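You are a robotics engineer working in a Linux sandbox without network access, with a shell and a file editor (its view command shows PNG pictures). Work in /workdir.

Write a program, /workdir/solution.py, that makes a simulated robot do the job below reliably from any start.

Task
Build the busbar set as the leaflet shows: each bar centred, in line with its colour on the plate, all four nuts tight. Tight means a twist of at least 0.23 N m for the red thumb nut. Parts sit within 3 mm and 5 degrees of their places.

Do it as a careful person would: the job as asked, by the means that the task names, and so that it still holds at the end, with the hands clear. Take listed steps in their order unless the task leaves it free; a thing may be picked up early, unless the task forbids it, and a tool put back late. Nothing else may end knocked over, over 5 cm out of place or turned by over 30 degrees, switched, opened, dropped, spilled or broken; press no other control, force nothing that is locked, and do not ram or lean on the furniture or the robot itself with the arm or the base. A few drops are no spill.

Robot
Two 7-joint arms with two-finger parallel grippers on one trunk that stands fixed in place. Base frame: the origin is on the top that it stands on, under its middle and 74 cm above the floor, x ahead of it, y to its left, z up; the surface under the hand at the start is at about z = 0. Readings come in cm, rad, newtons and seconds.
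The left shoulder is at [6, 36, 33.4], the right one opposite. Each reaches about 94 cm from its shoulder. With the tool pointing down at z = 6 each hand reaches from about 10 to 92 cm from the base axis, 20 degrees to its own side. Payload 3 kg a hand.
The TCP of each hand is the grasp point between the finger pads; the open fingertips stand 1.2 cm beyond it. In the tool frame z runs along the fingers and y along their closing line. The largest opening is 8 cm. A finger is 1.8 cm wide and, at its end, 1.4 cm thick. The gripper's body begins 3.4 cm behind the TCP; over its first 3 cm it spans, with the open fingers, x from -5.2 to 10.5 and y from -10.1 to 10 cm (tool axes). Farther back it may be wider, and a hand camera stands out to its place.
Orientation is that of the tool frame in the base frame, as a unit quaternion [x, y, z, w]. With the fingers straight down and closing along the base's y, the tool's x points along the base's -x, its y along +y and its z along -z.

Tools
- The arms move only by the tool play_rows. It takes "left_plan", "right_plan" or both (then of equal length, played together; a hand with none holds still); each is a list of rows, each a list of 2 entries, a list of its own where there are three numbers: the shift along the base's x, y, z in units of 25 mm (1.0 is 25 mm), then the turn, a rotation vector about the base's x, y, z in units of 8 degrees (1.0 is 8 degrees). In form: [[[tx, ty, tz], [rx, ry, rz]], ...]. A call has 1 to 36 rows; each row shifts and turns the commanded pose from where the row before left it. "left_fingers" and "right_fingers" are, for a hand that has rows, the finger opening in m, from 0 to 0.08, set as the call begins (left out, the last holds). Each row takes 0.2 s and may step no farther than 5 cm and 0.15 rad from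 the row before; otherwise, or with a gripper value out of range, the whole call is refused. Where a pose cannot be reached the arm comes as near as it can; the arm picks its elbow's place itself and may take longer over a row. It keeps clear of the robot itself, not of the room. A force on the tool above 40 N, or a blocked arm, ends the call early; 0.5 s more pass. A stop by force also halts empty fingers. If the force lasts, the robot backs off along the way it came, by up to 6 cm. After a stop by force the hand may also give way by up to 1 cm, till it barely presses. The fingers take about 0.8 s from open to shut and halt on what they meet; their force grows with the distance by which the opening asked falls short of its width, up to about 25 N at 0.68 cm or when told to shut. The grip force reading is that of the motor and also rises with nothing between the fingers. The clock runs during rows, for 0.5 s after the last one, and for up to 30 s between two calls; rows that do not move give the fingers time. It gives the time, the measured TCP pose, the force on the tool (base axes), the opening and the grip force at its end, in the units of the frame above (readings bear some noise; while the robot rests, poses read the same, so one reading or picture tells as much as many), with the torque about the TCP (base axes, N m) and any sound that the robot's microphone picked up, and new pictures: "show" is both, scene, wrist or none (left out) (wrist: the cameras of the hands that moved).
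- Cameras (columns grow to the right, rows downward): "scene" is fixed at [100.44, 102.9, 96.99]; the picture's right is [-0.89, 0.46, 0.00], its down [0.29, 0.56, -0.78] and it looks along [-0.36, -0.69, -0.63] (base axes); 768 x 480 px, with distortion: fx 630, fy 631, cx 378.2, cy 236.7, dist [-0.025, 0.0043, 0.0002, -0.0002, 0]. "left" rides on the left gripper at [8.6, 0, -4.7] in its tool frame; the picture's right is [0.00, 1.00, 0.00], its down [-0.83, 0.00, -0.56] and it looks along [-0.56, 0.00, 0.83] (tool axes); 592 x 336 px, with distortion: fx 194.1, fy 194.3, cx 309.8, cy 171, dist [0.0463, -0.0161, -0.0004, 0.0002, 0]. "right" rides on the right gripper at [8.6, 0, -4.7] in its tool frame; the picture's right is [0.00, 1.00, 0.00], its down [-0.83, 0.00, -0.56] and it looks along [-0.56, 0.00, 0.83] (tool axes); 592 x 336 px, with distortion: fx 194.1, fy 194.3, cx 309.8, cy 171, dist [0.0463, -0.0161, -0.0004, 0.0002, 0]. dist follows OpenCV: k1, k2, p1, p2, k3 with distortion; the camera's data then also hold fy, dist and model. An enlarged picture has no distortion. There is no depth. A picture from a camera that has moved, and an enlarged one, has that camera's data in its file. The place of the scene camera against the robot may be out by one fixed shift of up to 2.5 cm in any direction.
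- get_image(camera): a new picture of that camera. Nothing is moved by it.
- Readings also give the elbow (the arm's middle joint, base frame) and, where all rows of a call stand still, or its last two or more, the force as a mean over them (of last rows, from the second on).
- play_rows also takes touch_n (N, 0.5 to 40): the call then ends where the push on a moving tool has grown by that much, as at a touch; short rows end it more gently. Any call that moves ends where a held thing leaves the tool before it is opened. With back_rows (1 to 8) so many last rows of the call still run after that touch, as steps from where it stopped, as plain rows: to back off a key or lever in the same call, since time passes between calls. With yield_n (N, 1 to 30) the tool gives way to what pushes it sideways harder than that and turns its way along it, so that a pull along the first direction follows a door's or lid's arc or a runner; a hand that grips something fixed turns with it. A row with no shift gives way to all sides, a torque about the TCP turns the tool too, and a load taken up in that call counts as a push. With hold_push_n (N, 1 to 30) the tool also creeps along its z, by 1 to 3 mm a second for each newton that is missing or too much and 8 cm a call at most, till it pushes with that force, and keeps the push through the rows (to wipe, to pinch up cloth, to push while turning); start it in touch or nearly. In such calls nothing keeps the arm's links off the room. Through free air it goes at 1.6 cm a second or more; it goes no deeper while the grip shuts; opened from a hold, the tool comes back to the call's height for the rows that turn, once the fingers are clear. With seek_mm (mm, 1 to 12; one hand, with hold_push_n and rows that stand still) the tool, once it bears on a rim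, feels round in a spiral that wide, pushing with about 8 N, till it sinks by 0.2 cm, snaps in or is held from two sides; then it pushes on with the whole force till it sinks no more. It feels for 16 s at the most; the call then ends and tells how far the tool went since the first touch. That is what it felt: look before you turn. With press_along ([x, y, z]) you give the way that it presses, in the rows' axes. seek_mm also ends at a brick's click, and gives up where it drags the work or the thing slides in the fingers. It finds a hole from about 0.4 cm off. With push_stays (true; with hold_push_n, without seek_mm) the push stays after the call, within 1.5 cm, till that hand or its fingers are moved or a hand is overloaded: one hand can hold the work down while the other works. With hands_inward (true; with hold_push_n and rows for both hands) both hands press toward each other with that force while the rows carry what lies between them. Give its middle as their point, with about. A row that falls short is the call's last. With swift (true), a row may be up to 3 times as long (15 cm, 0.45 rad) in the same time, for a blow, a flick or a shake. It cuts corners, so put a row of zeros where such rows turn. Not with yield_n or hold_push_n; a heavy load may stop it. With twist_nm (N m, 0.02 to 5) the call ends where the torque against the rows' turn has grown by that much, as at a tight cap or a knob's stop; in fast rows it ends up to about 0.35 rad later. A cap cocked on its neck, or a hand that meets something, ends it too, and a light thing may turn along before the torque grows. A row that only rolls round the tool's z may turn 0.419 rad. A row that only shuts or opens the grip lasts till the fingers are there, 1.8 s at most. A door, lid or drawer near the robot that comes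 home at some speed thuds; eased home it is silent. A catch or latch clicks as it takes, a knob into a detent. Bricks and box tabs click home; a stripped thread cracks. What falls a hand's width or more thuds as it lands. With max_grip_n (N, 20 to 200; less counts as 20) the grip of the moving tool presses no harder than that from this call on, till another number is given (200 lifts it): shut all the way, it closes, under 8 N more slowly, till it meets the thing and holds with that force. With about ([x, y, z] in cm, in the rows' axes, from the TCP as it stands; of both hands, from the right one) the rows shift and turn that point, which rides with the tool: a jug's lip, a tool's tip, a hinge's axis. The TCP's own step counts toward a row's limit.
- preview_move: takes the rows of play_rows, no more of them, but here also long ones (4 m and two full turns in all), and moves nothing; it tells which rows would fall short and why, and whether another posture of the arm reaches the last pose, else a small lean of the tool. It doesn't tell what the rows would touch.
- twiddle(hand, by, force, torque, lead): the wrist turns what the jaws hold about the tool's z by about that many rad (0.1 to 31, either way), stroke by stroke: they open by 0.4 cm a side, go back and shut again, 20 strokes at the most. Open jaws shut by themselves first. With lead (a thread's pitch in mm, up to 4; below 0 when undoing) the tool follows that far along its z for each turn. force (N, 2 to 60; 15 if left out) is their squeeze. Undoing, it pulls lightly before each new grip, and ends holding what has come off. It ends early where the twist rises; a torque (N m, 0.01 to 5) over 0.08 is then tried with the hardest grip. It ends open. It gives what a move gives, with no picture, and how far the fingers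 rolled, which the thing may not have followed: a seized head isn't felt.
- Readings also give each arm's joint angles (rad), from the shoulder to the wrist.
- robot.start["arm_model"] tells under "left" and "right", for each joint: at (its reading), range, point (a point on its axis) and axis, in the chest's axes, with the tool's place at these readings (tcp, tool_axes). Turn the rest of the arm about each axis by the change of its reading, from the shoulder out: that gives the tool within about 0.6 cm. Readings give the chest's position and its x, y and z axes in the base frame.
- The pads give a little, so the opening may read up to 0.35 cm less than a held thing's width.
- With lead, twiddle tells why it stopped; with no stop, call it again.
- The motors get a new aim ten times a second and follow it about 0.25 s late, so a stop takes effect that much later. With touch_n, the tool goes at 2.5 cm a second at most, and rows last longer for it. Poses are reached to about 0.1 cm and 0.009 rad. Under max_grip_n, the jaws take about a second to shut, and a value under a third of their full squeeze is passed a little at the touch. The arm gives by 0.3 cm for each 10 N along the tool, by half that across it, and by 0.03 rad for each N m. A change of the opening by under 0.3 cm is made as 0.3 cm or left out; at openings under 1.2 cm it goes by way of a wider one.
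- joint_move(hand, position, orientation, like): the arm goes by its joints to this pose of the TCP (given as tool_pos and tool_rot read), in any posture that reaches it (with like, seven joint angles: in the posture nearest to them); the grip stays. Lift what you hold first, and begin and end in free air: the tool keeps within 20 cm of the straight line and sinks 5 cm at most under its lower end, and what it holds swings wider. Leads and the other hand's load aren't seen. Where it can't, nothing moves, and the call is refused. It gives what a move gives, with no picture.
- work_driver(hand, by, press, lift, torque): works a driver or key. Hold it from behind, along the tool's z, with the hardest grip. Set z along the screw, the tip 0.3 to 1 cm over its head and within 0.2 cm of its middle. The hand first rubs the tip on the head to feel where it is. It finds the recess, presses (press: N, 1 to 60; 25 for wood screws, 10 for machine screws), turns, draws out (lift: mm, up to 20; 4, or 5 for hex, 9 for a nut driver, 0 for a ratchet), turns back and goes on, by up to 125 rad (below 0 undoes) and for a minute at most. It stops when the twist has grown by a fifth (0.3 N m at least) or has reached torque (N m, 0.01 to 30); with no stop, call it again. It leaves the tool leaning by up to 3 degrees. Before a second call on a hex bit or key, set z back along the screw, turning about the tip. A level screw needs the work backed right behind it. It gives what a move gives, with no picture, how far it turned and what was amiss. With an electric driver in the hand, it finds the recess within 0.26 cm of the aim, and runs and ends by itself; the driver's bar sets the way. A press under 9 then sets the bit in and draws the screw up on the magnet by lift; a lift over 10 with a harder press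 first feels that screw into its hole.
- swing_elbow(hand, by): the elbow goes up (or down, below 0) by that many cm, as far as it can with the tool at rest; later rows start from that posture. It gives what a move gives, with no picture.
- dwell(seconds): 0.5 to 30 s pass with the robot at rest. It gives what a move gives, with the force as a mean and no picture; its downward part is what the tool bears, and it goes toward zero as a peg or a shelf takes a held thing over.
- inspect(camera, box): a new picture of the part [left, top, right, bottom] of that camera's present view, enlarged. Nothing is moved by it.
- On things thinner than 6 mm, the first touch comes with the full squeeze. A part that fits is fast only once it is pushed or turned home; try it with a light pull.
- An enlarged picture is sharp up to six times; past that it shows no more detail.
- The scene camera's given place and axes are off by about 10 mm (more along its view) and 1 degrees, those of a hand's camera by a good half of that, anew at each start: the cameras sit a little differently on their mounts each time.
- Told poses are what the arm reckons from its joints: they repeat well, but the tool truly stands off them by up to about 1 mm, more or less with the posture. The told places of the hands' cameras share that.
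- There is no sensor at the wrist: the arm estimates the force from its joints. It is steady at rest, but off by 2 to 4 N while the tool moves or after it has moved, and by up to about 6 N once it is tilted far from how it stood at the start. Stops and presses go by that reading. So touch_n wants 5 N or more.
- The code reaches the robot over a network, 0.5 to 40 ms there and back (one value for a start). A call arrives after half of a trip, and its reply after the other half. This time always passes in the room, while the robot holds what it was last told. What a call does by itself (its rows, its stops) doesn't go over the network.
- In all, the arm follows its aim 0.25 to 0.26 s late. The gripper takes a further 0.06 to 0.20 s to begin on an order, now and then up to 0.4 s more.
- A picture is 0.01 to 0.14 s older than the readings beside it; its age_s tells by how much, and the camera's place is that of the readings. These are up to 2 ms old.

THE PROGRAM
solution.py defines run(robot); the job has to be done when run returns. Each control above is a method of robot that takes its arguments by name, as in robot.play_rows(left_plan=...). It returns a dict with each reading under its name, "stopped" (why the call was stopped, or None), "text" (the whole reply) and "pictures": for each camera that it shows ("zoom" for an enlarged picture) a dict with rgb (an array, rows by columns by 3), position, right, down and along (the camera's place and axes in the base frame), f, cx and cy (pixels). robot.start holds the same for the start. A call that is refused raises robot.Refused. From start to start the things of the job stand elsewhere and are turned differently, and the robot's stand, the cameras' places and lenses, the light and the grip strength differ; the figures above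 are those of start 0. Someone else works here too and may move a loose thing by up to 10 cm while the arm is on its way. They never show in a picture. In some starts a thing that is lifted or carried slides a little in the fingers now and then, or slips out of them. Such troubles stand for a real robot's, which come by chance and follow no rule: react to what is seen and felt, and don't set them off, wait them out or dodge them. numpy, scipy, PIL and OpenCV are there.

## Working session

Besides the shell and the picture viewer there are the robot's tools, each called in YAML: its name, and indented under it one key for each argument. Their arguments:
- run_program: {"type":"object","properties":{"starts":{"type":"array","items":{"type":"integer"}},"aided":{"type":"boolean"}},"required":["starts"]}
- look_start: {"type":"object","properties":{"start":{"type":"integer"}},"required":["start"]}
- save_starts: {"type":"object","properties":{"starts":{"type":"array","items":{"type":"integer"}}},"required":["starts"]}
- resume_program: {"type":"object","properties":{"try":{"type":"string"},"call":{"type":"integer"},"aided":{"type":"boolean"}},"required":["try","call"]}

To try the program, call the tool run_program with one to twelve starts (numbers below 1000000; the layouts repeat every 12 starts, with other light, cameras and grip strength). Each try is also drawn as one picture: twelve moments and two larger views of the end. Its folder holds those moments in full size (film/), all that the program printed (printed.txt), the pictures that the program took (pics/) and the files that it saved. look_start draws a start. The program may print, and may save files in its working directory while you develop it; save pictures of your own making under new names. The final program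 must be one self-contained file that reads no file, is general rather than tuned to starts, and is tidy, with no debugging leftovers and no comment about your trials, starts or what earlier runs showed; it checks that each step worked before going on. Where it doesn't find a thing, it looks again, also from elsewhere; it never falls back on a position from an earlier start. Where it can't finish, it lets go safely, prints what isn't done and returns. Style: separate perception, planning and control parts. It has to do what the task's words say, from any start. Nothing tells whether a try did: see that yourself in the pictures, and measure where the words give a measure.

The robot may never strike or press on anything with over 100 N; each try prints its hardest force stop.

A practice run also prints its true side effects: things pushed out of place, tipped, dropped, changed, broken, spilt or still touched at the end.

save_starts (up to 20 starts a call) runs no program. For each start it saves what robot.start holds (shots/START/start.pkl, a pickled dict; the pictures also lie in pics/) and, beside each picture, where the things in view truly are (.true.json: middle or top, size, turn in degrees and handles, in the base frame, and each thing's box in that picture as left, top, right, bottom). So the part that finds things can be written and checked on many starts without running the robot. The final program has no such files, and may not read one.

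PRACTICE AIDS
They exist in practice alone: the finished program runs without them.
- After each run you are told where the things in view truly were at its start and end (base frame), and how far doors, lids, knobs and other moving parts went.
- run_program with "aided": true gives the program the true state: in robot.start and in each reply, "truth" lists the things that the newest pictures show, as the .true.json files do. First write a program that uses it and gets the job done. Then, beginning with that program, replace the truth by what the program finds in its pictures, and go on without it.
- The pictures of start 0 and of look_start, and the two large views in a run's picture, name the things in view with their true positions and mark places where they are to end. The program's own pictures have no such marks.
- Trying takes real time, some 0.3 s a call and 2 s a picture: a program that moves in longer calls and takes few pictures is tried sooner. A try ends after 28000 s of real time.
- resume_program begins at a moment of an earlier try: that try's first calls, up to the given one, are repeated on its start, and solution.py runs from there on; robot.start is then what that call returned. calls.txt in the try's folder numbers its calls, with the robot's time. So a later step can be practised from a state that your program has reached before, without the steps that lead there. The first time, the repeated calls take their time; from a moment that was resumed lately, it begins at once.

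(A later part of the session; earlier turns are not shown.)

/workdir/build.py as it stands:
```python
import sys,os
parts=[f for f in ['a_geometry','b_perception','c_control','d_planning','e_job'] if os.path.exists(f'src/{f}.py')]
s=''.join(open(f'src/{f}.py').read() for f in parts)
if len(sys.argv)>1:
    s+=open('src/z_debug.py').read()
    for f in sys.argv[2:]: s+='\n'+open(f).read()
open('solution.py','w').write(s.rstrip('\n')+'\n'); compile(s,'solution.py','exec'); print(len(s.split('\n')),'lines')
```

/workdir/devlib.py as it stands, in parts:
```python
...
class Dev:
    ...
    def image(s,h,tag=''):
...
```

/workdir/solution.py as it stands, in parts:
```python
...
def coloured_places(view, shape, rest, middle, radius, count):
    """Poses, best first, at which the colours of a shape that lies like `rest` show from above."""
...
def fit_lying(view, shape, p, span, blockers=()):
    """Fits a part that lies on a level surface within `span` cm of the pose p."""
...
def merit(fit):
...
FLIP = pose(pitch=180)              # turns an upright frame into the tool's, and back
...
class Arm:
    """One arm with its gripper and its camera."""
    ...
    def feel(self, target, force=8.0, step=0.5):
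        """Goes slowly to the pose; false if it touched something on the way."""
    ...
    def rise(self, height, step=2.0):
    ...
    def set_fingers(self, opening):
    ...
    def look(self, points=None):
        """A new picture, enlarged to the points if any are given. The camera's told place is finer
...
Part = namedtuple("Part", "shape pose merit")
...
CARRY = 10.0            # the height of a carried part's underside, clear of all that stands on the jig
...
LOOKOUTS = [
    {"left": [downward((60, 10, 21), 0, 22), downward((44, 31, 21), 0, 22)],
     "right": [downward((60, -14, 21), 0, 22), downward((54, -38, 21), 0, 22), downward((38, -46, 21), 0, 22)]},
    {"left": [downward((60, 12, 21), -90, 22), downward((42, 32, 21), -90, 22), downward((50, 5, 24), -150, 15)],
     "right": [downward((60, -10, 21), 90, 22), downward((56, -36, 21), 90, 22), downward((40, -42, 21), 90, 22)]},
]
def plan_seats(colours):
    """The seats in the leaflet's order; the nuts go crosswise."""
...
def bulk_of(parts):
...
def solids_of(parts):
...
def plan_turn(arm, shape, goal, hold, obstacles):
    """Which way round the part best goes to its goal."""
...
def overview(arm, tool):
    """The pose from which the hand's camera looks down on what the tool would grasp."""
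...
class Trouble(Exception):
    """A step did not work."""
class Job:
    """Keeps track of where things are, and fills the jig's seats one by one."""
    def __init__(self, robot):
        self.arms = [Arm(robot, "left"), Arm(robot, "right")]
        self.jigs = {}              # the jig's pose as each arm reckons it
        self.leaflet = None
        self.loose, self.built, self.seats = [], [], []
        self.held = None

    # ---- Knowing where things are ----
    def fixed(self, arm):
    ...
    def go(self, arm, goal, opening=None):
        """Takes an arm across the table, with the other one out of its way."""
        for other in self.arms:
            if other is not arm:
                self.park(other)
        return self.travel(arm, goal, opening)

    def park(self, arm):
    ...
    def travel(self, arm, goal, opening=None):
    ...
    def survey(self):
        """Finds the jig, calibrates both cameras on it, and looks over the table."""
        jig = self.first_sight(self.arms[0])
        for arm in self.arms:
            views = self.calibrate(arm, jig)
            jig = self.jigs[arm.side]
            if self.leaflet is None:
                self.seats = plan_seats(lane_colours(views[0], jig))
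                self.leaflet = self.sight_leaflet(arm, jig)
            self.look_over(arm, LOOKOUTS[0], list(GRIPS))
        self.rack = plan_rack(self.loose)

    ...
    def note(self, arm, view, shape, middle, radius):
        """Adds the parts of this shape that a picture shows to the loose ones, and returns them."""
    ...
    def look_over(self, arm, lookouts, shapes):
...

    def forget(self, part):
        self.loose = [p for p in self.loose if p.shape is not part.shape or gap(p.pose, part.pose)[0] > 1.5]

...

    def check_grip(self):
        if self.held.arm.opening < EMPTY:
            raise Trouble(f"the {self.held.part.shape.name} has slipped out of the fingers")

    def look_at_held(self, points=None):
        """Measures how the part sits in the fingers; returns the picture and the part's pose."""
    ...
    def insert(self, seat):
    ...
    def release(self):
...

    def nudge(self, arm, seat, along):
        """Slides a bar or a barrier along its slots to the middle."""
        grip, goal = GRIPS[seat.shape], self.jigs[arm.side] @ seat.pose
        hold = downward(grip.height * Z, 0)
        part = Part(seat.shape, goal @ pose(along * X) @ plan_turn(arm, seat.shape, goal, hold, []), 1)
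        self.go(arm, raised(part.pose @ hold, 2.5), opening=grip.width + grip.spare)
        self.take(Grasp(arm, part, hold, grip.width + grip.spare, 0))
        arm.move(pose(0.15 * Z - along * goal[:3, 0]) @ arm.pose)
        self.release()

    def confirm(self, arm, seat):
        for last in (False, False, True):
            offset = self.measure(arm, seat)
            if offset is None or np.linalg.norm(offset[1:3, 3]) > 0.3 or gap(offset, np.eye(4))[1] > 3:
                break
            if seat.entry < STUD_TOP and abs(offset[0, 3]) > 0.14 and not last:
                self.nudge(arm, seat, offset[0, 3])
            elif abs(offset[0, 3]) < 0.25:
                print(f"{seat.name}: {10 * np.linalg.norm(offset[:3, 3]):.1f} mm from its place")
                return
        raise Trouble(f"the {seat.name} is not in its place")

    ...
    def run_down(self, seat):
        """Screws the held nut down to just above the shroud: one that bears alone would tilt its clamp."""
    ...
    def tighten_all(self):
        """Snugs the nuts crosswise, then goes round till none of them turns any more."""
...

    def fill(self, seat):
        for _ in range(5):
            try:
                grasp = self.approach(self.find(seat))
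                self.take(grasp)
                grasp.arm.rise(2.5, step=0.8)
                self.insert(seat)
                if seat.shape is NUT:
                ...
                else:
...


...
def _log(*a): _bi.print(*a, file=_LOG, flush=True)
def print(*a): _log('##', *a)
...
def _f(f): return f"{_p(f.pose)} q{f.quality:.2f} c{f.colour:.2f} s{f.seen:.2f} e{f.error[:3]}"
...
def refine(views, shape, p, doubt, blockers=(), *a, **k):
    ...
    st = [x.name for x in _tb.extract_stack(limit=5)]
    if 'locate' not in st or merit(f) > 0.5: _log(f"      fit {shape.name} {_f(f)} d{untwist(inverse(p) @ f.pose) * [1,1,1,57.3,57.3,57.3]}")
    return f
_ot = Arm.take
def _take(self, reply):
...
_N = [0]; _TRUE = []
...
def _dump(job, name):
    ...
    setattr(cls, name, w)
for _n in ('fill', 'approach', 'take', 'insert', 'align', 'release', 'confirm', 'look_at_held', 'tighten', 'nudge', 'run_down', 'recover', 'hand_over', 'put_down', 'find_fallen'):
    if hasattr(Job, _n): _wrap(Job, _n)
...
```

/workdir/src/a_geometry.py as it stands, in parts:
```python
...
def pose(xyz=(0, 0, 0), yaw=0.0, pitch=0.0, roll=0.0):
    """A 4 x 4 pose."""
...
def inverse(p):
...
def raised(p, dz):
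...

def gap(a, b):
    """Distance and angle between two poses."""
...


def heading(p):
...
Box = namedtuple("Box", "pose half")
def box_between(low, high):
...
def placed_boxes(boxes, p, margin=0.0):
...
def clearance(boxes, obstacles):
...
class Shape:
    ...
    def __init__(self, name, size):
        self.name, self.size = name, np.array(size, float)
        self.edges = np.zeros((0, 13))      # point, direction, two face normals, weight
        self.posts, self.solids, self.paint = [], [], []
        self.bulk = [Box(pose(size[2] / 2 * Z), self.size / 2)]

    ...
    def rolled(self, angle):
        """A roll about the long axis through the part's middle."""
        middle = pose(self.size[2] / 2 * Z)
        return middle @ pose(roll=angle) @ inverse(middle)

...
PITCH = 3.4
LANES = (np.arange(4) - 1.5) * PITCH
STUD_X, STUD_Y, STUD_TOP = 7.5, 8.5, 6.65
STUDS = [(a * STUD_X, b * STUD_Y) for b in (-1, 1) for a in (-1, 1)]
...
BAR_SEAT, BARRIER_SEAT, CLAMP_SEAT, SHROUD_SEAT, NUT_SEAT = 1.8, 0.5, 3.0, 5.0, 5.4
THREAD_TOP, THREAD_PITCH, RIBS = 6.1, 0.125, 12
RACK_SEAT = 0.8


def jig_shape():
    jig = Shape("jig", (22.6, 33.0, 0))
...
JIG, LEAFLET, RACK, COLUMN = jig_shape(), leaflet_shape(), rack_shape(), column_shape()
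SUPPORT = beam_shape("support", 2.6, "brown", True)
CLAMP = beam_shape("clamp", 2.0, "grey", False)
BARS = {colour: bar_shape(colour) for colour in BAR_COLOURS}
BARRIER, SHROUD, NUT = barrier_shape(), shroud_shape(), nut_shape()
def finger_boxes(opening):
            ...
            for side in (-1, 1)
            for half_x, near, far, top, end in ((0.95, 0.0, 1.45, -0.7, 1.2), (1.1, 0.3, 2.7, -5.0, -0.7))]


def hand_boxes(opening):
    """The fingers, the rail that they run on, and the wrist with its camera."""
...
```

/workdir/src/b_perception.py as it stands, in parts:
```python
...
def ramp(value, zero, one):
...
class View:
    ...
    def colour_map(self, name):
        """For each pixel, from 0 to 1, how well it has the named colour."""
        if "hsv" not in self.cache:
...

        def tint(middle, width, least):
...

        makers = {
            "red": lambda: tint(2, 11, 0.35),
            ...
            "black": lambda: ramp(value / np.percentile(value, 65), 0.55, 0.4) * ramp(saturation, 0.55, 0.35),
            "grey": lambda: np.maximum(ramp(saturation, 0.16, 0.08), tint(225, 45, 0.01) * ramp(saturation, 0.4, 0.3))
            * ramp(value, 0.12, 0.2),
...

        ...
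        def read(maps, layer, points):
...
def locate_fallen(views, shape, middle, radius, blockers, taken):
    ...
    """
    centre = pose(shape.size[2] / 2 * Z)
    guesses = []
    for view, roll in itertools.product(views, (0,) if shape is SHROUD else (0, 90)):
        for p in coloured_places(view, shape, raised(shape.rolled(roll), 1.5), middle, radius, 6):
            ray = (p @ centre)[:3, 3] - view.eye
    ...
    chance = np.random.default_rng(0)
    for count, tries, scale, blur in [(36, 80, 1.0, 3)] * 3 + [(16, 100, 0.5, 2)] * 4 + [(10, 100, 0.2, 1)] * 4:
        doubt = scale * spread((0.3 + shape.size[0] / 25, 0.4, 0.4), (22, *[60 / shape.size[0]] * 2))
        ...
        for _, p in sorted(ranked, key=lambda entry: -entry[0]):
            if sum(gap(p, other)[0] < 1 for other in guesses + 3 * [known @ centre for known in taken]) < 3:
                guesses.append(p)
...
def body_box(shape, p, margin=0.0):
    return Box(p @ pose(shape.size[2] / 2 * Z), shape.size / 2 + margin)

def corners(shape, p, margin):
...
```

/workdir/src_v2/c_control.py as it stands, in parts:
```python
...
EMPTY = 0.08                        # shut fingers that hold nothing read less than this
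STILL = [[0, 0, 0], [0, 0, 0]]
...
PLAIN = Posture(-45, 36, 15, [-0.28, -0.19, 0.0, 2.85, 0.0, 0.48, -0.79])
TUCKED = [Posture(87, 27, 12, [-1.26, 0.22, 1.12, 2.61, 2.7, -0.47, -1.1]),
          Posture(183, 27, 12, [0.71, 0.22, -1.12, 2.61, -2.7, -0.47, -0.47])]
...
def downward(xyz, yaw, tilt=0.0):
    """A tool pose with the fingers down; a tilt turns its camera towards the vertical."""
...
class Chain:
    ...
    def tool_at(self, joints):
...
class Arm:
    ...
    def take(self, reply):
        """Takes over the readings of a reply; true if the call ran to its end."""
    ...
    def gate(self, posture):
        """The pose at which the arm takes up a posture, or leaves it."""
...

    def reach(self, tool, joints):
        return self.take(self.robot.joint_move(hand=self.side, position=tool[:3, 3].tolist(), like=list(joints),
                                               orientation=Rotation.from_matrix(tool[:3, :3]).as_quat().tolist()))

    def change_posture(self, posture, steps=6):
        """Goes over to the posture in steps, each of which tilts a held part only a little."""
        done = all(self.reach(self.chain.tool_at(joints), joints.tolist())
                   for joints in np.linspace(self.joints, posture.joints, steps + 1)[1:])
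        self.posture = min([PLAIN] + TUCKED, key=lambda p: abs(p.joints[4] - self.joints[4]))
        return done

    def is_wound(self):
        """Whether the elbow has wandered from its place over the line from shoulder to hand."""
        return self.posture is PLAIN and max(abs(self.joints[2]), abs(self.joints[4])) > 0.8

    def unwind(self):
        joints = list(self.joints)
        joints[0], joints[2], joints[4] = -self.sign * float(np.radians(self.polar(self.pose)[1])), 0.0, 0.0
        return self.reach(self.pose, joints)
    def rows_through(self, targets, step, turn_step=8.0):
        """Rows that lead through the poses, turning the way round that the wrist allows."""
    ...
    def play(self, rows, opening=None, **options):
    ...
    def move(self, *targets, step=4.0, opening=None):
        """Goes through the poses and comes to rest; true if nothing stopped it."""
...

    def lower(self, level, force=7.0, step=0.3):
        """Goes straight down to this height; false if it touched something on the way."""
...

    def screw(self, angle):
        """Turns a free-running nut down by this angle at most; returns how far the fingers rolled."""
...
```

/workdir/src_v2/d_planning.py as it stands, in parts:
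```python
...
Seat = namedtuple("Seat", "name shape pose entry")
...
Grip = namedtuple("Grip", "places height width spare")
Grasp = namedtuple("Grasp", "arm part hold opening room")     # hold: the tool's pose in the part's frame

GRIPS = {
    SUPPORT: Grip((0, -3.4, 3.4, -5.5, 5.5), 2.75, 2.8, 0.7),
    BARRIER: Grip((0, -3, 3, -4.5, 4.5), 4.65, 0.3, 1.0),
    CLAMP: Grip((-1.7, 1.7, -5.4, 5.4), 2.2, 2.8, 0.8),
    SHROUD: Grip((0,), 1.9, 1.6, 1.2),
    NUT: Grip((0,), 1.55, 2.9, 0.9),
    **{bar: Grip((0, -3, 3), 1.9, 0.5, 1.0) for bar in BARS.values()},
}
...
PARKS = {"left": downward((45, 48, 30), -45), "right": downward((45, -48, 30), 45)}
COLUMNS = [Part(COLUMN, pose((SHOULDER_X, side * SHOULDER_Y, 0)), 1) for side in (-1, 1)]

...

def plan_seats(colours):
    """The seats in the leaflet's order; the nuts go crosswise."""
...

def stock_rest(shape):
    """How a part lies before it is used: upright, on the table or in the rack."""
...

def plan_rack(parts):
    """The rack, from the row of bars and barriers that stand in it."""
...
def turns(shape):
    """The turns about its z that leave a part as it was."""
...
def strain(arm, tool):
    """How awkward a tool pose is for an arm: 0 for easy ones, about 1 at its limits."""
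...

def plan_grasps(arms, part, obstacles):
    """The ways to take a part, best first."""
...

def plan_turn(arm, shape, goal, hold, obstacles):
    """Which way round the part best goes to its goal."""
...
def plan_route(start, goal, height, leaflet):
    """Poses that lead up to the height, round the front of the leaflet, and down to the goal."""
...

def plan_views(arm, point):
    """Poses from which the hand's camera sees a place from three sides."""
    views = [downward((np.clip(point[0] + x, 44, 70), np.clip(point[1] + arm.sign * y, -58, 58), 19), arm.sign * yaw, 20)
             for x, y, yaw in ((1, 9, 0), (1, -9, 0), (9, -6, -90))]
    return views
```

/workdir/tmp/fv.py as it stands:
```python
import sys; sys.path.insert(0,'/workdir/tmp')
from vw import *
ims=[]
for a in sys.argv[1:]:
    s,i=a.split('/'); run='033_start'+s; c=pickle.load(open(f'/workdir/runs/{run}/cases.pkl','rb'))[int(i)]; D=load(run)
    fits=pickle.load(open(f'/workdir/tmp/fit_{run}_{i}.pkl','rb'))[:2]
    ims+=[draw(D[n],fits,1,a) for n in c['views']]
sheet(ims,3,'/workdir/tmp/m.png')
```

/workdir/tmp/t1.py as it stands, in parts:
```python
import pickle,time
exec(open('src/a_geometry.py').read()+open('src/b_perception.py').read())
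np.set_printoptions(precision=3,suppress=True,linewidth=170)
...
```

```bash
cd /workdir && cp -r src src_v3 && python3 - <<'E'
import re
def sub(f,a,b,n=1):
    s=open(f).read(); assert s.count(a)>=1,(f,a); open(f,'w').write(s.replace(a,b) if n==0 else s.replace(a,b,n))
def between(f,a,b,new):
    s=open(f).read(); i=s.index(a); j=s.index(b,i) if b else len(s); open(f,'w').write(s[:i]+new+s[j:])
A,B,C,D,J=[f'src/{x}.py' for x in ('a_geometry','b_perception','c_control','d_planning','e_job')]
sub(A,'''def gap(a, b):''','''def backed(tool, distance):
    return tool @ pose(-distance * Z)


def gap(a, b):''')
sub(A,'''        self.name, self.size = name, np.array(size, float)
''','''        self.name, self.size, self.middle = name, np.array(size, float), pose(size[2] / 2 * Z)
''')
sub(A,"self.bulk = [Box(pose(size[2] / 2 * Z), self.size / 2)]","self.bulk = [Box(self.middle, self.size / 2)]")
sub(A,'''        middle = pose(self.size[2] / 2 * Z)
        return middle @ pose(roll=angle) @ inverse(middle)''','''        return self.middle @ pose(roll=angle) @ inverse(self.middle)''')
sub(A,"RACK_SEAT = 0.8\n","RACK_SEAT = 0.8\nFINGERTIP = 1.2\nTABLE = box_between((-100, -100, -10), (100, 100, 0))\n")
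sub(A,"-0.7, 1.2), (1.1","-0.7, FINGERTIP), (1.1")
sub(B,'''        makers = {''','''        def grey():
            """The clamps' bluish grey counts for more than that of the plate."""
            blueness = (self.image[..., 2] - self.image[..., 0]) / (self.image[..., 2] + self.image[..., 0] + 1)
            return np.maximum(ramp(saturation, 0.16, 0.08), tint(225, 45, 0.01) * ramp(saturation, 0.4, 0.3)) \\
                * ramp(value, 0.12, 0.2) * (0.7 + ramp(blueness, 0.01, 0.04) * ramp(blueness, 0.1, 0.07))

        makers = {''')
between(B,'            "grey": lambda','            "mark"','            "grey": grey,\n')
sub(B,'"""For each pixel, from 0 to 1, how well it has the named colour."""','"""For each pixel, from 0 to about 1, how well it has the named colour."""')
sub(B,"    centre = pose(shape.size[2] / 2 * Z)\n    guesses = []","    centre, guesses = shape.middle, []")
sub(B,'''            if sum(gap(p, other)[0] < 1 for other in guesses + 3 * [known @ centre for known in taken]) < 3:''','''            if sum(gap(p, other)[0] < 1 for other in guesses) < 3 \\
                    and all(gap(p, known @ centre)[0] > 0.8 + 0.4 * shape.size[1] for known in taken):''')
sub(B,"Box(p @ pose(shape.size[2] / 2 * Z), shape.size / 2 + margin)","Box(p @ shape.middle, shape.size / 2 + margin)")

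between(C,'    def reach(self','    def is_wound','''    def reach(self, tool, joints):
        try:
            return self.take(self.robot.joint_move(
                hand=self.side, position=tool[:3, 3].tolist(), like=[float(angle) for angle in joints],
                orientation=Rotation.from_matrix(tool[:3, :3]).as_quat().tolist()))
        except self.robot.Refused:
            return False

    def change_posture(self, posture, steps=6):
        """Goes over to the posture in steps, each of which tilts a held part only a little."""
        for joints in np.linspace(self.joints, posture.joints, steps + 1)[1:]:
            holding = self.opening > EMPTY
            if not self.reach(self.chain.tool_at(joints), joints) and holding == (self.opening > EMPTY):
                break
        self.posture = min([PLAIN] + TUCKED, key=lambda p: abs(p.joints[4] - self.joints[4]))
        return self.posture is posture

''')
sub(C,'''    def lower(self, level''','''    def withdraw(self, distance):
        return self.move(backed(self.pose, distance), step=1.0 + distance / 10)

    def lower(self, level''')
sub(C,'''    def screw(self, angle):''','''    def drag(self, shift):
        """Presses lightly on what lies under the fingertips and draws it along."""
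        self.play([STILL] * 3 + self.rows_through([pose(shift) @ self.pose], 0.3) + [STILL], hold_push_n=8)

    def screw(self, angle):''')

sub(D,'''Grasp = namedtuple("Grasp", "arm part hold opening room")     # hold: the tool's pose in the part's frame''','''# hold is the tool's pose in the part's frame, lean the roll by which a leaning part rights itself as the
# fingers shut, and room what is left round the hand.
Grasp = namedtuple("Grasp", "arm part hold opening lean room", defaults=(0.0, 0.0))''')
sub(D,"Grip((0, -3, 3), 1.9","Grip((0, -3, 3, -4.5, 4.5), 1.9")
sub(D,'''COLUMNS = [''','''MEETING = (55, 0, 22)   # where a part changes hands
COLUMNS = [''')
between(D,'def plan_seats','def stock_rest','''def plan_steps(colours):
    """The seats of each of the leaflet's steps; the nuts go crosswise."""
    sides = (("right", -STUD_Y), ("left", STUD_Y))
    return [[Seat(f"{side} support", SUPPORT, pose((0, y, 0)), STUD_TOP) for side, y in sides],
            [Seat(f"{colour} bar", BARS[colour], pose((x, 0, BAR_SEAT), 90), SUPPORT.size[2])
             for colour, x in zip(colours, LANES)],
            [Seat(f"barrier {k + 1}", BARRIER, pose(((k - 1) * PITCH, 0, BARRIER_SEAT), 90), SUPPORT.size[2])
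             for k in range(3)],
            [Seat(f"{side} clamp", CLAMP, pose((0, y, CLAMP_SEAT)), STUD_TOP) for side, y in sides],
            [Seat("shroud", SHROUD, pose((0, 0, SHROUD_SEAT), 90), STUD_TOP)],
            [Seat(f"nut {k + 1}", NUT, pose((*STUDS[stud], THREAD_TOP)), STUD_TOP)
             for k, stud in enumerate((3, 0, 1, 2))]]


''')
sub(D,''']


def plan_steps''',''']
# Places round which a part is sought that may have fallen over or rolled away.
DISTRICTS = [(61, 0), (43, -3), (58, -30), (36, -38), (59, 26), (38, 28), (55, -52)]


def plan_steps''')
sub(D,'''def plan_rack(''','''def is_at_rest(part):
    return part.pose[2, 2] > 0.997 and abs(part.pose[2, 3] - stock_rest(part.shape)[2, 3]) < 0.25


def righted(shape, p):
    """The most upright of the poses in which a part looks the same."""
    if p[2, 2] < 0 and shape not in (SUPPORT, CLAMP, SHROUD):
        p = p @ shape.rolled(180)
    return p @ pose(yaw=np.degrees(np.arctan2(p[2, 1], p[2, 0]))) if shape is NUT else p


def centre_of(part):
    return (part.pose @ part.shape.middle)[:3, 3]


def plan_rack(''')
between(D,'def plan_grasps','def plan_turn','''def tool_of(grasp):
    return grasp.part.pose @ grasp.hold @ pose(roll=grasp.lean)


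def roll_of(hold):
    """Which side of the part faces the hand: 0 for its top, else a quarter or half roll."""
    return 90 * round(np.degrees(np.arctan2(hold[1, 2], -hold[2, 2])) / 90)


def grip_width(shape, hold):
    return shape.size[2] if abs(hold[2, 1]) > 0.7 else GRIPS[shape].width


def plan_holds(shape, roll):
    """Holds from one side of a part. From any but its top they leave room for the other hand."""
    grip = GRIPS[shape]
    if roll == 0:
        return [downward((place, 0, grip.height), 0) for place in grip.places]
    thickness = shape.size[1 if roll % 180 else 2]
    height = (shape.size[2] - thickness) / 2 + max(FINGERTIP + 0.05, thickness - 0.9)
    return [shape.rolled(roll) @ downward((place, 0, height), 90 * (shape is NUT))
            for place in {min(grip.places), max(min(grip.places), -3)}]


def plan_opening(tool, width, obstacles):
    """The widest opening that leaves the hand room, and that room."""
    def room(opening):
        hand = placed_boxes(hand_boxes(opening), tool)
        return min(0.3, clearance(hand[:4], obstacles), clearance(hand[4:], obstacles + [TABLE]) - 0.4)
    return max(((width + slack, room(width + slack)) for slack in (1.3, 0.9, 0.55)),
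               key=lambda option: option[1] + 0.05 * option[0])


def plan_grasp(arms, part, obstacles):
    """The best way to take a part, however it lies."""
    shape, ranked = part.shape, []
    for turn in turns(shape):
        p = part.pose @ turn
        roll = max((0, 90, 180, -90), key=lambda angle: (p @ shape.rolled(angle))[2, 2])
        for hold in plan_holds(shape, roll):
            slant = np.arcsin(np.clip((p @ hold)[2, 1], -0.75, 0.75))
            for lean in {0.0, slant - np.clip(slant, -0.25, 0.25)}:
                tool = p @ hold @ pose(roll=np.degrees(lean))
                width = grip_width(shape, hold) / np.cos(lean) + 2 * FINGERTIP * abs(np.tan(lean))
                opening, room = plan_opening(backed(tool, 0.2 * (roll != 0)), width, obstacles)
                cost = -8 * room + (0.1 if roll == 0 else -0.1) * abs(hold[0, 3]) + abs(lean) + tool[2, 2]
                ranked += [(cost + strain(arm, tool),
                            Grasp(arm, part._replace(pose=p), hold, opening, np.degrees(lean), room)) for arm in arms]
    return min(ranked, key=lambda entry: entry[0])[1]


def plan_handover(giver, shape, hold):
    """The part's pose at the meeting of the hands, and the other hand's hold from its far end, which is a
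    quarter roll nearer to its top."""
    roll = roll_of(hold)
    p = min((pose(MEETING, yaw) @ inverse(shape.rolled(roll - 45 * np.sign(roll))) for yaw in (0, 180)),
            key=lambda p: giver.sign * (p @ hold)[1, 2])
    return p, min(plan_holds(shape, 90 * np.sign(roll) - roll), key=lambda other: other[0, 3])


def plan_drag(arms, part, obstacles):
    """The shift of a part that gives the fingers most room beside it."""
    def gain(shift):
        moved = part._replace(pose=pose(shift) @ part.pose)
        return plan_grasp(arms, moved, obstacles).room \\
            + 3 * min(0.0, clearance(placed_boxes(part.shape.bulk, raised(moved.pose, 0.2)), obstacles))
    return max((length * pose(yaw=heading(part.pose) + yaw)[:3, 0] for length in (2.5, 1.2, 5)
                for yaw in (90, -90, 0, 180)), key=gain)


def plan_clearing(arm, shape, hold, tilt, obstacles):
    """The tool's pose with the held part on a free spot of the table."""
    tools = [downward((x, y, 0), -arm.sign * 90, tilt) for x in (57, 61, 65) for y in range(-30, 31, 5)]
    tools = [raised(tool, -corners(shape, tool @ inverse(hold), 0)[:, 2].min()) for tool in tools]
    return max(tools, key=lambda tool: -strain(arm, tool) + 2 * clearance(
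        placed_boxes(hand_boxes(6), tool) + [body_box(shape, tool @ inverse(hold), 1.0)], obstacles))


''')
between(D,'def plan_views',None,'''def plan_views(arm, point):
    """Poses from which the hand's camera sees a place from three sides."""
    return [downward((np.clip(point[0] + x, 44, 70), np.clip(point[1] + arm.sign * y, -58, 58), 19), arm.sign * yaw, 20)
            for x, y, yaw in ((1, 9, 0), (1, -9, 0), (9, -6, -90))]
''')
open('tmp/ed.py','w').write('''def sub(f,a,b,n=1):
    s=open(f).read(); assert s.count(a)>=1,(f,a); open(f,'w').write(s.replace(a,b) if n==0 else s.replace(a,b,n))
def between(f,a,b,new):
    s=open(f).read(); i=s.index(a); j=s.index(b,i) if b else len(s); open(f,'w').write(s[:i]+new+s[j:])
A,B,C,D,J,G=[f'/workdir/src/{x}.py' for x in ('a_geometry','b_perception','c_control','d_planning','e_job','z_debug')]
''')
E
sed -i 's/^    fits=\[f for f in fits if clearance.*/    fits=[f for f in fits if (f.pose@sh.middle)[2,3]>-.1 and merit(f)>.35]/' tmp/fall.py; OMP_NUM_THREADS=1 OPENBLAS_NUM_THREADS=1 python3 tmp/fall.py
```

```text
ok  10/0 red bar e0.1 t0/1 q0.94 c1.00 s1.00 | e9.1 t0/2 q0.97 c0.50 s0.67
ok  10/1 blue bar e0.1 t0/1 q0.97 c0.99 s1.00 | e12.6 t0/3 q0.95 c0.50 s0.70
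ok  10/2 barrier e0.1 t90/91 q0.83 c1.00 s0.78 | e3.9 t90/18 q0.74 c1.00 s0.75
BAD 10/7 nut e17.1 t0/89 q0.84 c0.94 s0.45
ok  11/1 red bar e0.1 t0/0 q0.96 c0.93 s0.88 | e8.4 t0/3 q1.00 c0.59 s0.95
ok  11/2 barrier e0.1 t9/8 q0.96 c1.00 s1.00 | e12.6 t9/22 q0.82 c1.00 s0.56
BAD 11/4 clamp e99.0 t0/1 q0.81 c1.69 s1.00 | e99.0 t0/47 q0.48 c1.41 s1.00
BAD 11/5 shroud e99.0 t0/0 q0.95 c0.99 s0.98
BAD 11/6 nut e99.0 t0/55 q0.70 c0.98 s1.00 | e99.0 t0/65 q0.59 c1.00 s1.00
BAD 11/7 nut e99.0 t0/3 q0.73 c1.00 s1.00 | e99.0 t0/64 q0.67 c1.00 s1.00
BAD 11/8 nut e99.0 t0/97 q0.65 c0.97 s1.00 | e99.0 t0/17 q0.61 c1.00 s1.00
ok  12/5 clamp e0.1 t90/89 q0.87 c1.47 s1.00 | e18.7 t163/43 q0.72 c1.20 s1.00
BAD 12/7 nut e99.0 t0/11 q0.64 c1.00 s1.00 | e99.0 t0/45 q0.45 c0.87 s0.99
BAD 13/0 black bar e1.4 t17/17 q0.57 c0.91 s0.97 | e11.8 t17/2 q0.95 c0.31 s0.49
BAD 13/6 nut e0.4 t90/84 q0.58 c1.00 s1.00 | e22.8 t90/80 q0.51 c1.00 s0.71
ok  21/7 nut e0.3 t158/19 q0.75 c1.00 s1.00 | e15.6 t158/90 q0.70 c1.00 s1.00
BAD 21/8 nut e20.4 t158/118 q0.72 c1.00 s0.97 | e16.9 t0/60 q0.69 c1.00 s1.00
BAD 21/9 nut e15.3 t158/83 q0.90 c1.00 s1.00 | e0.3 t158/28 q0.75 c1.00 s1.00
BAD 21/10 nut e0.6 t158/46 q0.78 c1.00 s1.00 | e7.7 t90/86 q0.67 c1.00 s1.00
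BAD 8/6 nut e29.9 t90/65 q0.76 c1.00 s0.45
38 51
```

```bash
cd /workdir && python3 tmp/fv.py 21/9 11/6 10/7 && python3 -c "
import cv2; i=cv2.imread('tmp/m.png'); cv2.imwrite('tmp/m.png',i[:,:1184])"
```

```text
(no output)
```

View /workdir/tmp/m.png

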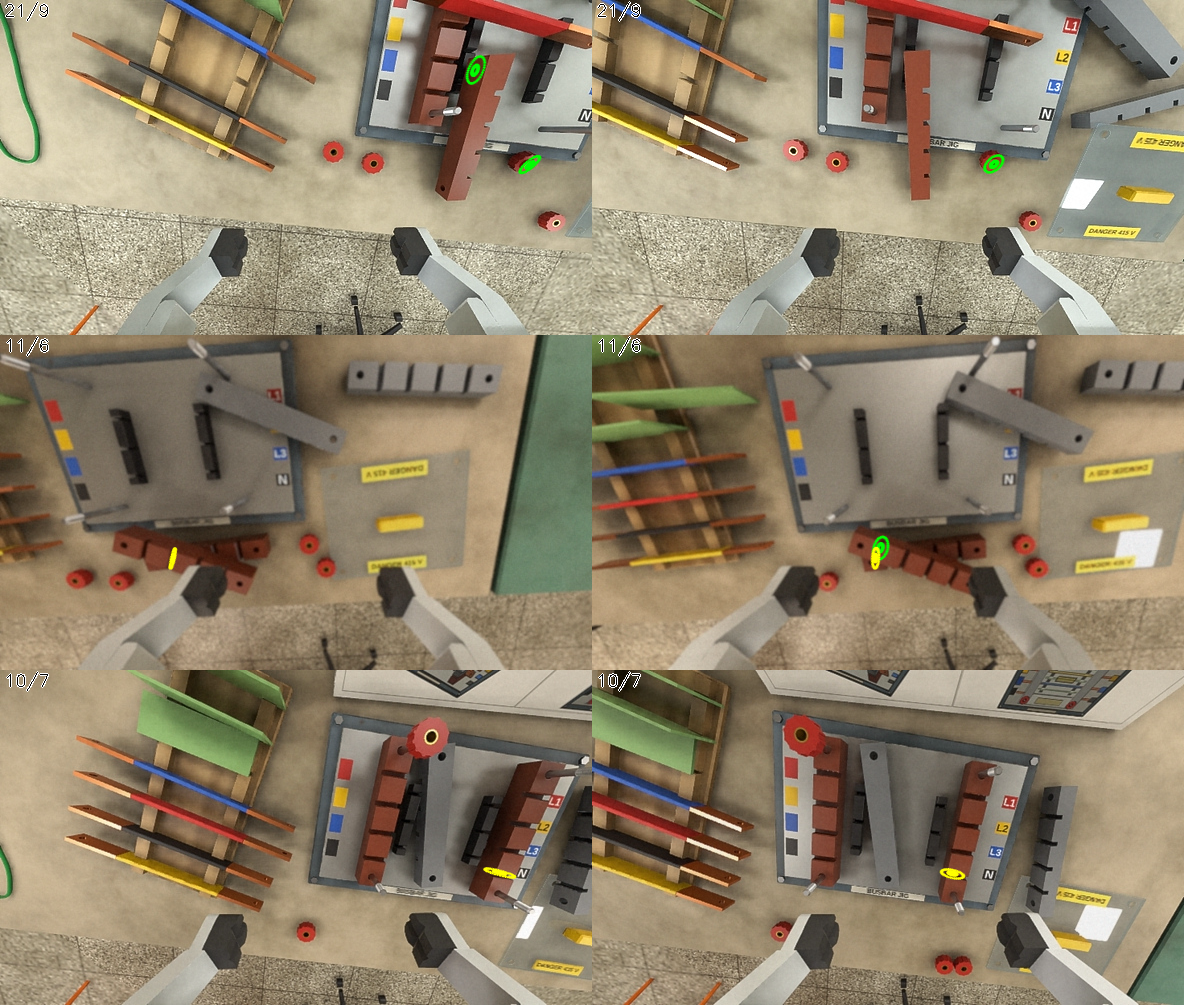

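```bash
cd /workdir && python3 - <<'E'
import sys; sys.path.insert(0,'tmp')
from ed import *
sub(B,'''    for view, roll in itertools.product(views, (0,) if shape is SHROUD else (0, 90)):
        for p in coloured_places(view, shape, raised(shape.rolled(roll), 1.5), middle, radius, 6):''','''    for view, (roll, level) in itertools.product(views, ((0, 1), (90 * (shape is not SHROUD), 2), (0, 6))):
        for p in coloured_places(view, shape, raised(shape.rolled(roll), level), middle, radius, 6):''')
sub(B,"[(36, 80, 1.0, 3)] * 3","[(54, 80, 1.0, 3)] * 3")

sub(J,'''        self.loose, self.built, self.seats = [], [], []
        self.held = None
''','''        self.loose, self.rack = [], []          # parts
        self.steps, self.built = [], []         # seats
        self.active = self.arms[0]              # the arm that worked last
        self.held = None                        # a grasp
''')
sub(J,'''        for other in self.arms:
            if other is not arm:
                self.park(other)
        return self.travel(arm, goal, opening)
''','''        self.park(self.other(arm))
        self.active = arm
        return self.travel(arm, goal, opening)

    def other(self, arm):
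        return self.arms[arm is self.arms[0]]
''')
sub(J,"self.seats = plan_seats(","self.steps = plan_steps(")
between(J,'    def forget(self','    def check_grip','''    def search_round(self, shape, point):
        """Seeks a part that may lie any way, and adds it to the loose ones if a closer look bears it out."""
        arm = self.arms[int(point[1] < -3)]
        known = self.fixed(arm) + self.loose
        surroundings = solids_of(known), [part.pose for part in known if part.shape is shape]

        def locate_from_three_sides(middle, radius, points=None):
            views = [arm.look(points) for view in plan_views(arm, middle) if self.go(arm, view, opening=8)]
            return [Part(shape, righted(shape, fit.pose), merit(fit))
                    for fit in locate_fallen(views, shape, np.array(middle[:2]), radius, *surroundings)
                    if merit(fit) > 0.4 and -0.1 < (fit.pose @ shape.middle)[2, 3] < CARRY]

        for guess in locate_from_three_sides(point, 22)[:3]:
            for part in locate_from_three_sides(centre_of(guess), 6, corners(shape, guess.pose, 2))[:1]:
                if part.merit > 0.68:
                    self.loose.append(part)
                    return

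    def others(self, part):
        return [other for other in self.loose
                if other.shape is not part.shape or np.linalg.norm(centre_of(other) - centre_of(part)) > 0.8]

    def obstacles(self, part):
        return bulk_of(self.fixed(self.active) + self.rack + COLUMNS + self.others(part))

    def searches(self, shape):
        """Looks for parts of this shape ever more widely, pausing after each look."""
        yield
        for lookouts in LOOKOUTS:
            for arm in (self.active, self.other(self.active)):
                yield self.look_over(arm, lookouts, [shape])
        for point in DISTRICTS:
            yield self.search_round(shape, point)

    def find(self, seat):
        """The grasp of a loose part for this seat; one that has fallen comes first."""
        def appeal(grasp):
            way = gap(grasp.part.pose, self.jigs[grasp.arm.side] @ seat.pose)[0]
            return (grasp.room + min(grasp.part.merit, 0.75) + (grasp.room > 0 and not is_at_rest(grasp.part))
                    - 0.02 * abs(grasp.hold[0, 3]) - 0.015 * way * (seat.shape is NUT))

        for _ in self.searches(seat.shape):
            grasps = [plan_grasp(self.arms, part, self.obstacles(part))
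                      for part in self.loose if part.shape is seat.shape]
            if grasps:
                return max(grasps, key=appeal)
        raise Trouble(f"no {seat.shape.name} was found")

    # ---- Taking a part ----

    def follow(self, grasp):
        """Looks down on a part that someone may have moved, and plans its grasp anew."""
        arm, part = grasp.arm, grasp.part
        self.go(arm, overview(arm, tool_of(grasp)), opening=8)
        self.loose = self.others(part)
        seen = self.note(arm, arm.look(), part.shape, part.pose[:2, 3], 13)
        if not seen:
            raise Trouble(f"the {part.shape.name} is not where it was seen")
        part = min(seen, key=lambda p: gap(p.pose, grasp.part.pose)[0])
        return plan_grasp([arm], part, self.obstacles(part))

    def aim(self, grasp, blockers):
        """The grasp as a close picture corrects it; None if the part is not there."""
        part = grasp.part
        fit = fit_lying(grasp.arm.look(corners(part.shape, part.pose, 1.5)), part.shape, part.pose, 0.8, blockers)
        if fit.quality > 0.6 and fit.colour > 0.25 and gap(fit.pose, part.pose)[0] < 0.6:
            return grasp._replace(part=part._replace(pose=fit.pose))
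        return None

    def approach(self, grasp):
        """Brings the open fingers over the part."""
        for _ in range(4 if is_at_rest(grasp.part) else 1):
            if is_at_rest(grasp.part):
                grasp = self.follow(grasp)
            tool = tool_of(grasp)
            if not self.go(grasp.arm, backed(tool, max(2.0, 7.2 - tool[2, 3])), opening=grasp.opening):
                raise Trouble(f"the hand did not get over the {grasp.part.shape.name}")
            aimed = self.aim(grasp, solids_of(self.fixed(grasp.arm) + self.others(grasp.part)))
            if aimed:
                return aimed
        self.loose = self.others(grasp.part)
        raise Trouble(f"the {grasp.part.shape.name} is not where it was seen")

    def take(self, grasp):
        """Goes down on the part and shuts the fingers; on a flat one as deep as its ground lets them."""
        arm, shape, tool = grasp.arm, grasp.part.shape, tool_of(grasp)
        deeper = 0.6 if roll_of(grasp.hold) and shape.size[1] < 1 else 0.0
        self.loose = self.others(grasp.part)
        arm.move(backed(tool, -(inverse(tool) @ arm.pose)[2, 3]))
        arm.feel(backed(arm.pose, (inverse(tool) @ arm.pose)[2, 3] - deeper), force=7)
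        if (inverse(tool) @ arm.pose)[2, 3] < -0.2:
            arm.withdraw(3)
            raise Trouble(f"the fingers met something on their way to the {shape.name}")
        arm.set_fingers(0)
        if abs(arm.opening - grip_width(shape, grasp.hold)) > 0.4 or arm.opening < EMPTY:
            arm.set_fingers(grasp.opening)
            arm.withdraw(3)
            raise Trouble(f"the fingers missed the {shape.name}")
        self.held = grasp._replace(hold=grasp.hold @ pose((inverse(tool) @ arm.pose)[:3, 3] * (1, 0, 1)))

    def hand_over(self):
        """Passes a part that is held from the wrong side to the other hand, a quarter roll further round."""
        giver, shape = self.held.arm, self.held.part.shape
        meeting, hold = plan_handover(giver, shape, self.held.hold)
        self.check_grip()
        self.go(giver, meeting @ self.held.hold)
        part = Part(shape, self.look_at_held()[1] @ pose(yaw=180), 1)
        grasp = Grasp(self.other(giver), part, hold, grip_width(shape, hold) + 1.8)
        if not (self.travel(grasp.arm, backed(tool_of(grasp), 15), grasp.opening)
                and grasp.arm.move(backed(tool_of(grasp), 3), step=1.5)):
            raise Trouble(f"the other hand did not get to the {shape.name}")
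        self.take(self.aim(grasp, placed_boxes(hand_boxes(giver.opening), giver.pose)) or grasp)
        giver.set_fingers(giver.opening + 2)
        giver.withdraw(15)

''')
between(J,'    def nudge(self','    def confirm','''    def nudge(self, arm, seat, along):
        """Slides a barrier, or a bar by its end, along its slots to the middle."""
        grip, goal = GRIPS[seat.shape], self.jigs[arm.side] @ seat.pose
        hold = downward(grip.height * Z, 0)
        spot = goal @ pose((along + 11.4 * arm.sign * (seat.shape is not BARRIER)) * X)
        grasp = Grasp(arm, Part(seat.shape, spot @ plan_turn(arm, seat.shape, spot, hold, []), 1), hold,
                      grip.width + grip.spare)
        self.go(arm, backed(tool_of(grasp), 3), opening=grasp.opening)
        self.take(grasp)
        arm.move(pose(0.1 * Z - along * goal[:3, 0]) @ arm.pose)
        self.release()

''')
between(J,'    def fill(self',None,'''    # ---- The whole job, and getting over mishaps ----

    def fill(self, seat, grasp):
        if grasp.room < -0.1 and not is_at_rest(grasp.part):
            self.make_room(grasp)
        self.take(self.approach(grasp))
        self.held.arm.rise(2.5, step=0.8)
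        while roll_of(self.held.hold):
            if seat.shape is NUT:
                raise Trouble("the nut stood on its rim and has to be laid flat")
            self.hand_over()
        self.insert(seat)
        if seat.shape is NUT:
            self.run_down(seat)
        else:
            self.release()
            self.confirm(self.active, seat)
        self.built.append(seat)

    def make_room(self, grasp):
        """Draws a part away from its neighbour with the shut fingertips."""
        arm, part = grasp.arm, grasp.part
        shift = plan_drag(self.arms, part, self.obstacles(part))
        tool = downward(centre_of(part) + FINGERTIP * Z, heading(tool_of(grasp) @ FLIP))
        self.go(arm, raised(tool, 4), opening=0)
        arm.lower(tool[2, 3] - 0.3)
        arm.drag(shift)
        arm.rise(3)
        self.loose = self.others(part)
        raise Trouble(f"the {part.shape.name} left the fingers no room and was drawn aside")

    def put_down(self):
        """Lays the held part on a free spot; a nut that is held by its rim's sides tips over flat."""
        arm, shape, hold = self.held.arm, self.held.part.shape, self.held.hold
        tool = plan_clearing(arm, shape, hold, 42 if shape is NUT and roll_of(hold) else 0,
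                             self.obstacles(self.held.part))
        self.go(arm, raised(tool, 8))
        arm.lower(tool[2, 3] - 0.3)
        self.held = None
        arm.set_fingers(arm.opening + 1.5)
        arm.rise(4, step=1.0)

    def recover(self, shape):
        """Frees the hand and finds out where the part lies now."""
        if self.held and self.held.arm.opening > EMPTY:
            self.put_down()
        self.held = None
        self.search_round(shape, self.active.pose[:2, 3])

    def build(self, step):
        """Fills the seats of one step, first those whose parts are easy to get at."""
        for _ in range(len(step) + MISHAPS):
            waiting = [seat for seat in step if not self.is_built(seat)]
            if not waiting:
                return
            for seat in waiting:
                grasp = self.find(seat)
                if grasp.room > 0:
                    break
            try:
                self.fill(seat, grasp)
            except Trouble as trouble:
                print(f"{seat.name}: {trouble}; trying again")
                self.recover(seat.shape)
        raise Trouble("too many mishaps in one step")

    def is_built(self, seat):
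        return any(seat is other for other in self.built)


def run(robot):
    job = Job(robot)
    try:
        job.survey()
        for step in job.steps:
            job.build(step)
        _dump(job, f"state{_N[0]}.pkl")
        print(job.tighten_all())
    except Trouble as trouble:
        print(trouble)
''')
sub(D,"MEETING = ","MISHAPS = 10            # how often a step is taken up again\nMEETING = ")
sub(G,"'recover', 'hand_over', 'put_down', 'find_fallen'","'recover', 'hand_over', 'put_down', 'search_round', 'make_room'")
sub(G,"if 'locate' not in st or merit(f) > 0.5:","if ('locate' not in st and 'fit_any_way' not in st) or merit(f) > (0.5 if 'locate' in st else 2):")
sub(G,"_ot = Arm.take",'''_olf = locate_fallen
def locate_fallen(*a):
    r = _olf(*a)
    for f in r[:3]: _log(f"      fallen {_f(f)}")
    return r
_ot = Arm.take''')
E
python3 build.py debug; python3 -m pyflakes solution.py 2>&1 | head
```

```text
1796 lines
python3.13: No module named pyflakes
```

```bash
cd /workdir && cat > exp_slip.py <<'E'
def _truths(arm):
    t=arm.reply.get('truth') or []
    if isinstance(t, dict): t = t.get('things') or [x for v in t.values() for x in (v['things'] if isinstance(v, dict) else v)]
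    return t
def _slip(job, seat, rng, mode):
    arm=job.held.arm; jig=job.jigs[arm.side]
    if mode=='roll':
        tool=plan_clearing(arm,seat.shape,job.held.hold,0,job.obstacles(job.held.part))
        if seat.shape.size[1]<1 and arm.posture is PLAIN and rng.random()<.6: tool=raised(arm.pose,-2.5)
        job.go(arm,raised(tool,9)); ang=rng.choice([-1,1])*(50 if seat.shape.size[1]>1 else 28)
        arm.move(raised(tool,11.5-tool[2,3])@pose(roll=ang)); arm.set_fingers(arm.opening+3); arm.rise(3)
    else:
        place=seat.pose@plan_turn(arm,seat.shape,jig@seat.pose,job.held.hold,placed_boxes(LEAFLET.bulk,job.leaflet))
        goal=raised(jig@place,CARRY-(jig@place)[2,3])@job.held.hold
        if arm.posture is not PLAIN: goal=arm.gate(arm.posture)
        rows=arm.rows_through(plan_route(arm.pose,goal,goal[2,3],job.leaflet if arm.posture is PLAIN else None),4.0)
        n=int(rng.integers(1,min(len(rows),5 if mode=='early' else 99)+1)); arm.play(rows[:n]); arm.play((rows[n:]+[STILL]*3)[:3],arm.opening+0.6)
    arm.play([STILL]*3); arm.set_fingers(0); print('EMULATED',mode,seat.name)
def _arm_slips(robot, plan):
    rng=np.random.default_rng(int(abs(robot.start['left_tool_pos'][0])*1000)); oi=Job.insert; done=set()
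    def insert(self, seat):
        if seat.name not in done:
            done.add(seat.name); mode=plan(self,seat,rng)
            if mode: _slip(self,seat,rng,mode)
        return oi(self,seat)
    Job.insert=insert
E
cat > exp.py <<'E'
def _main(robot):
    _arm_slips(robot, lambda job,seat,rng: 'roll' if len(job.built) in (0,3,6,9) else None)
    job=Job(robot); job.survey()
    for step in job.steps[:4]: job.build(step)
    print('end')
MISHAPS=4
E
python3 build.py debug exp_slip.py exp.py
```

```text
1830 lines
```

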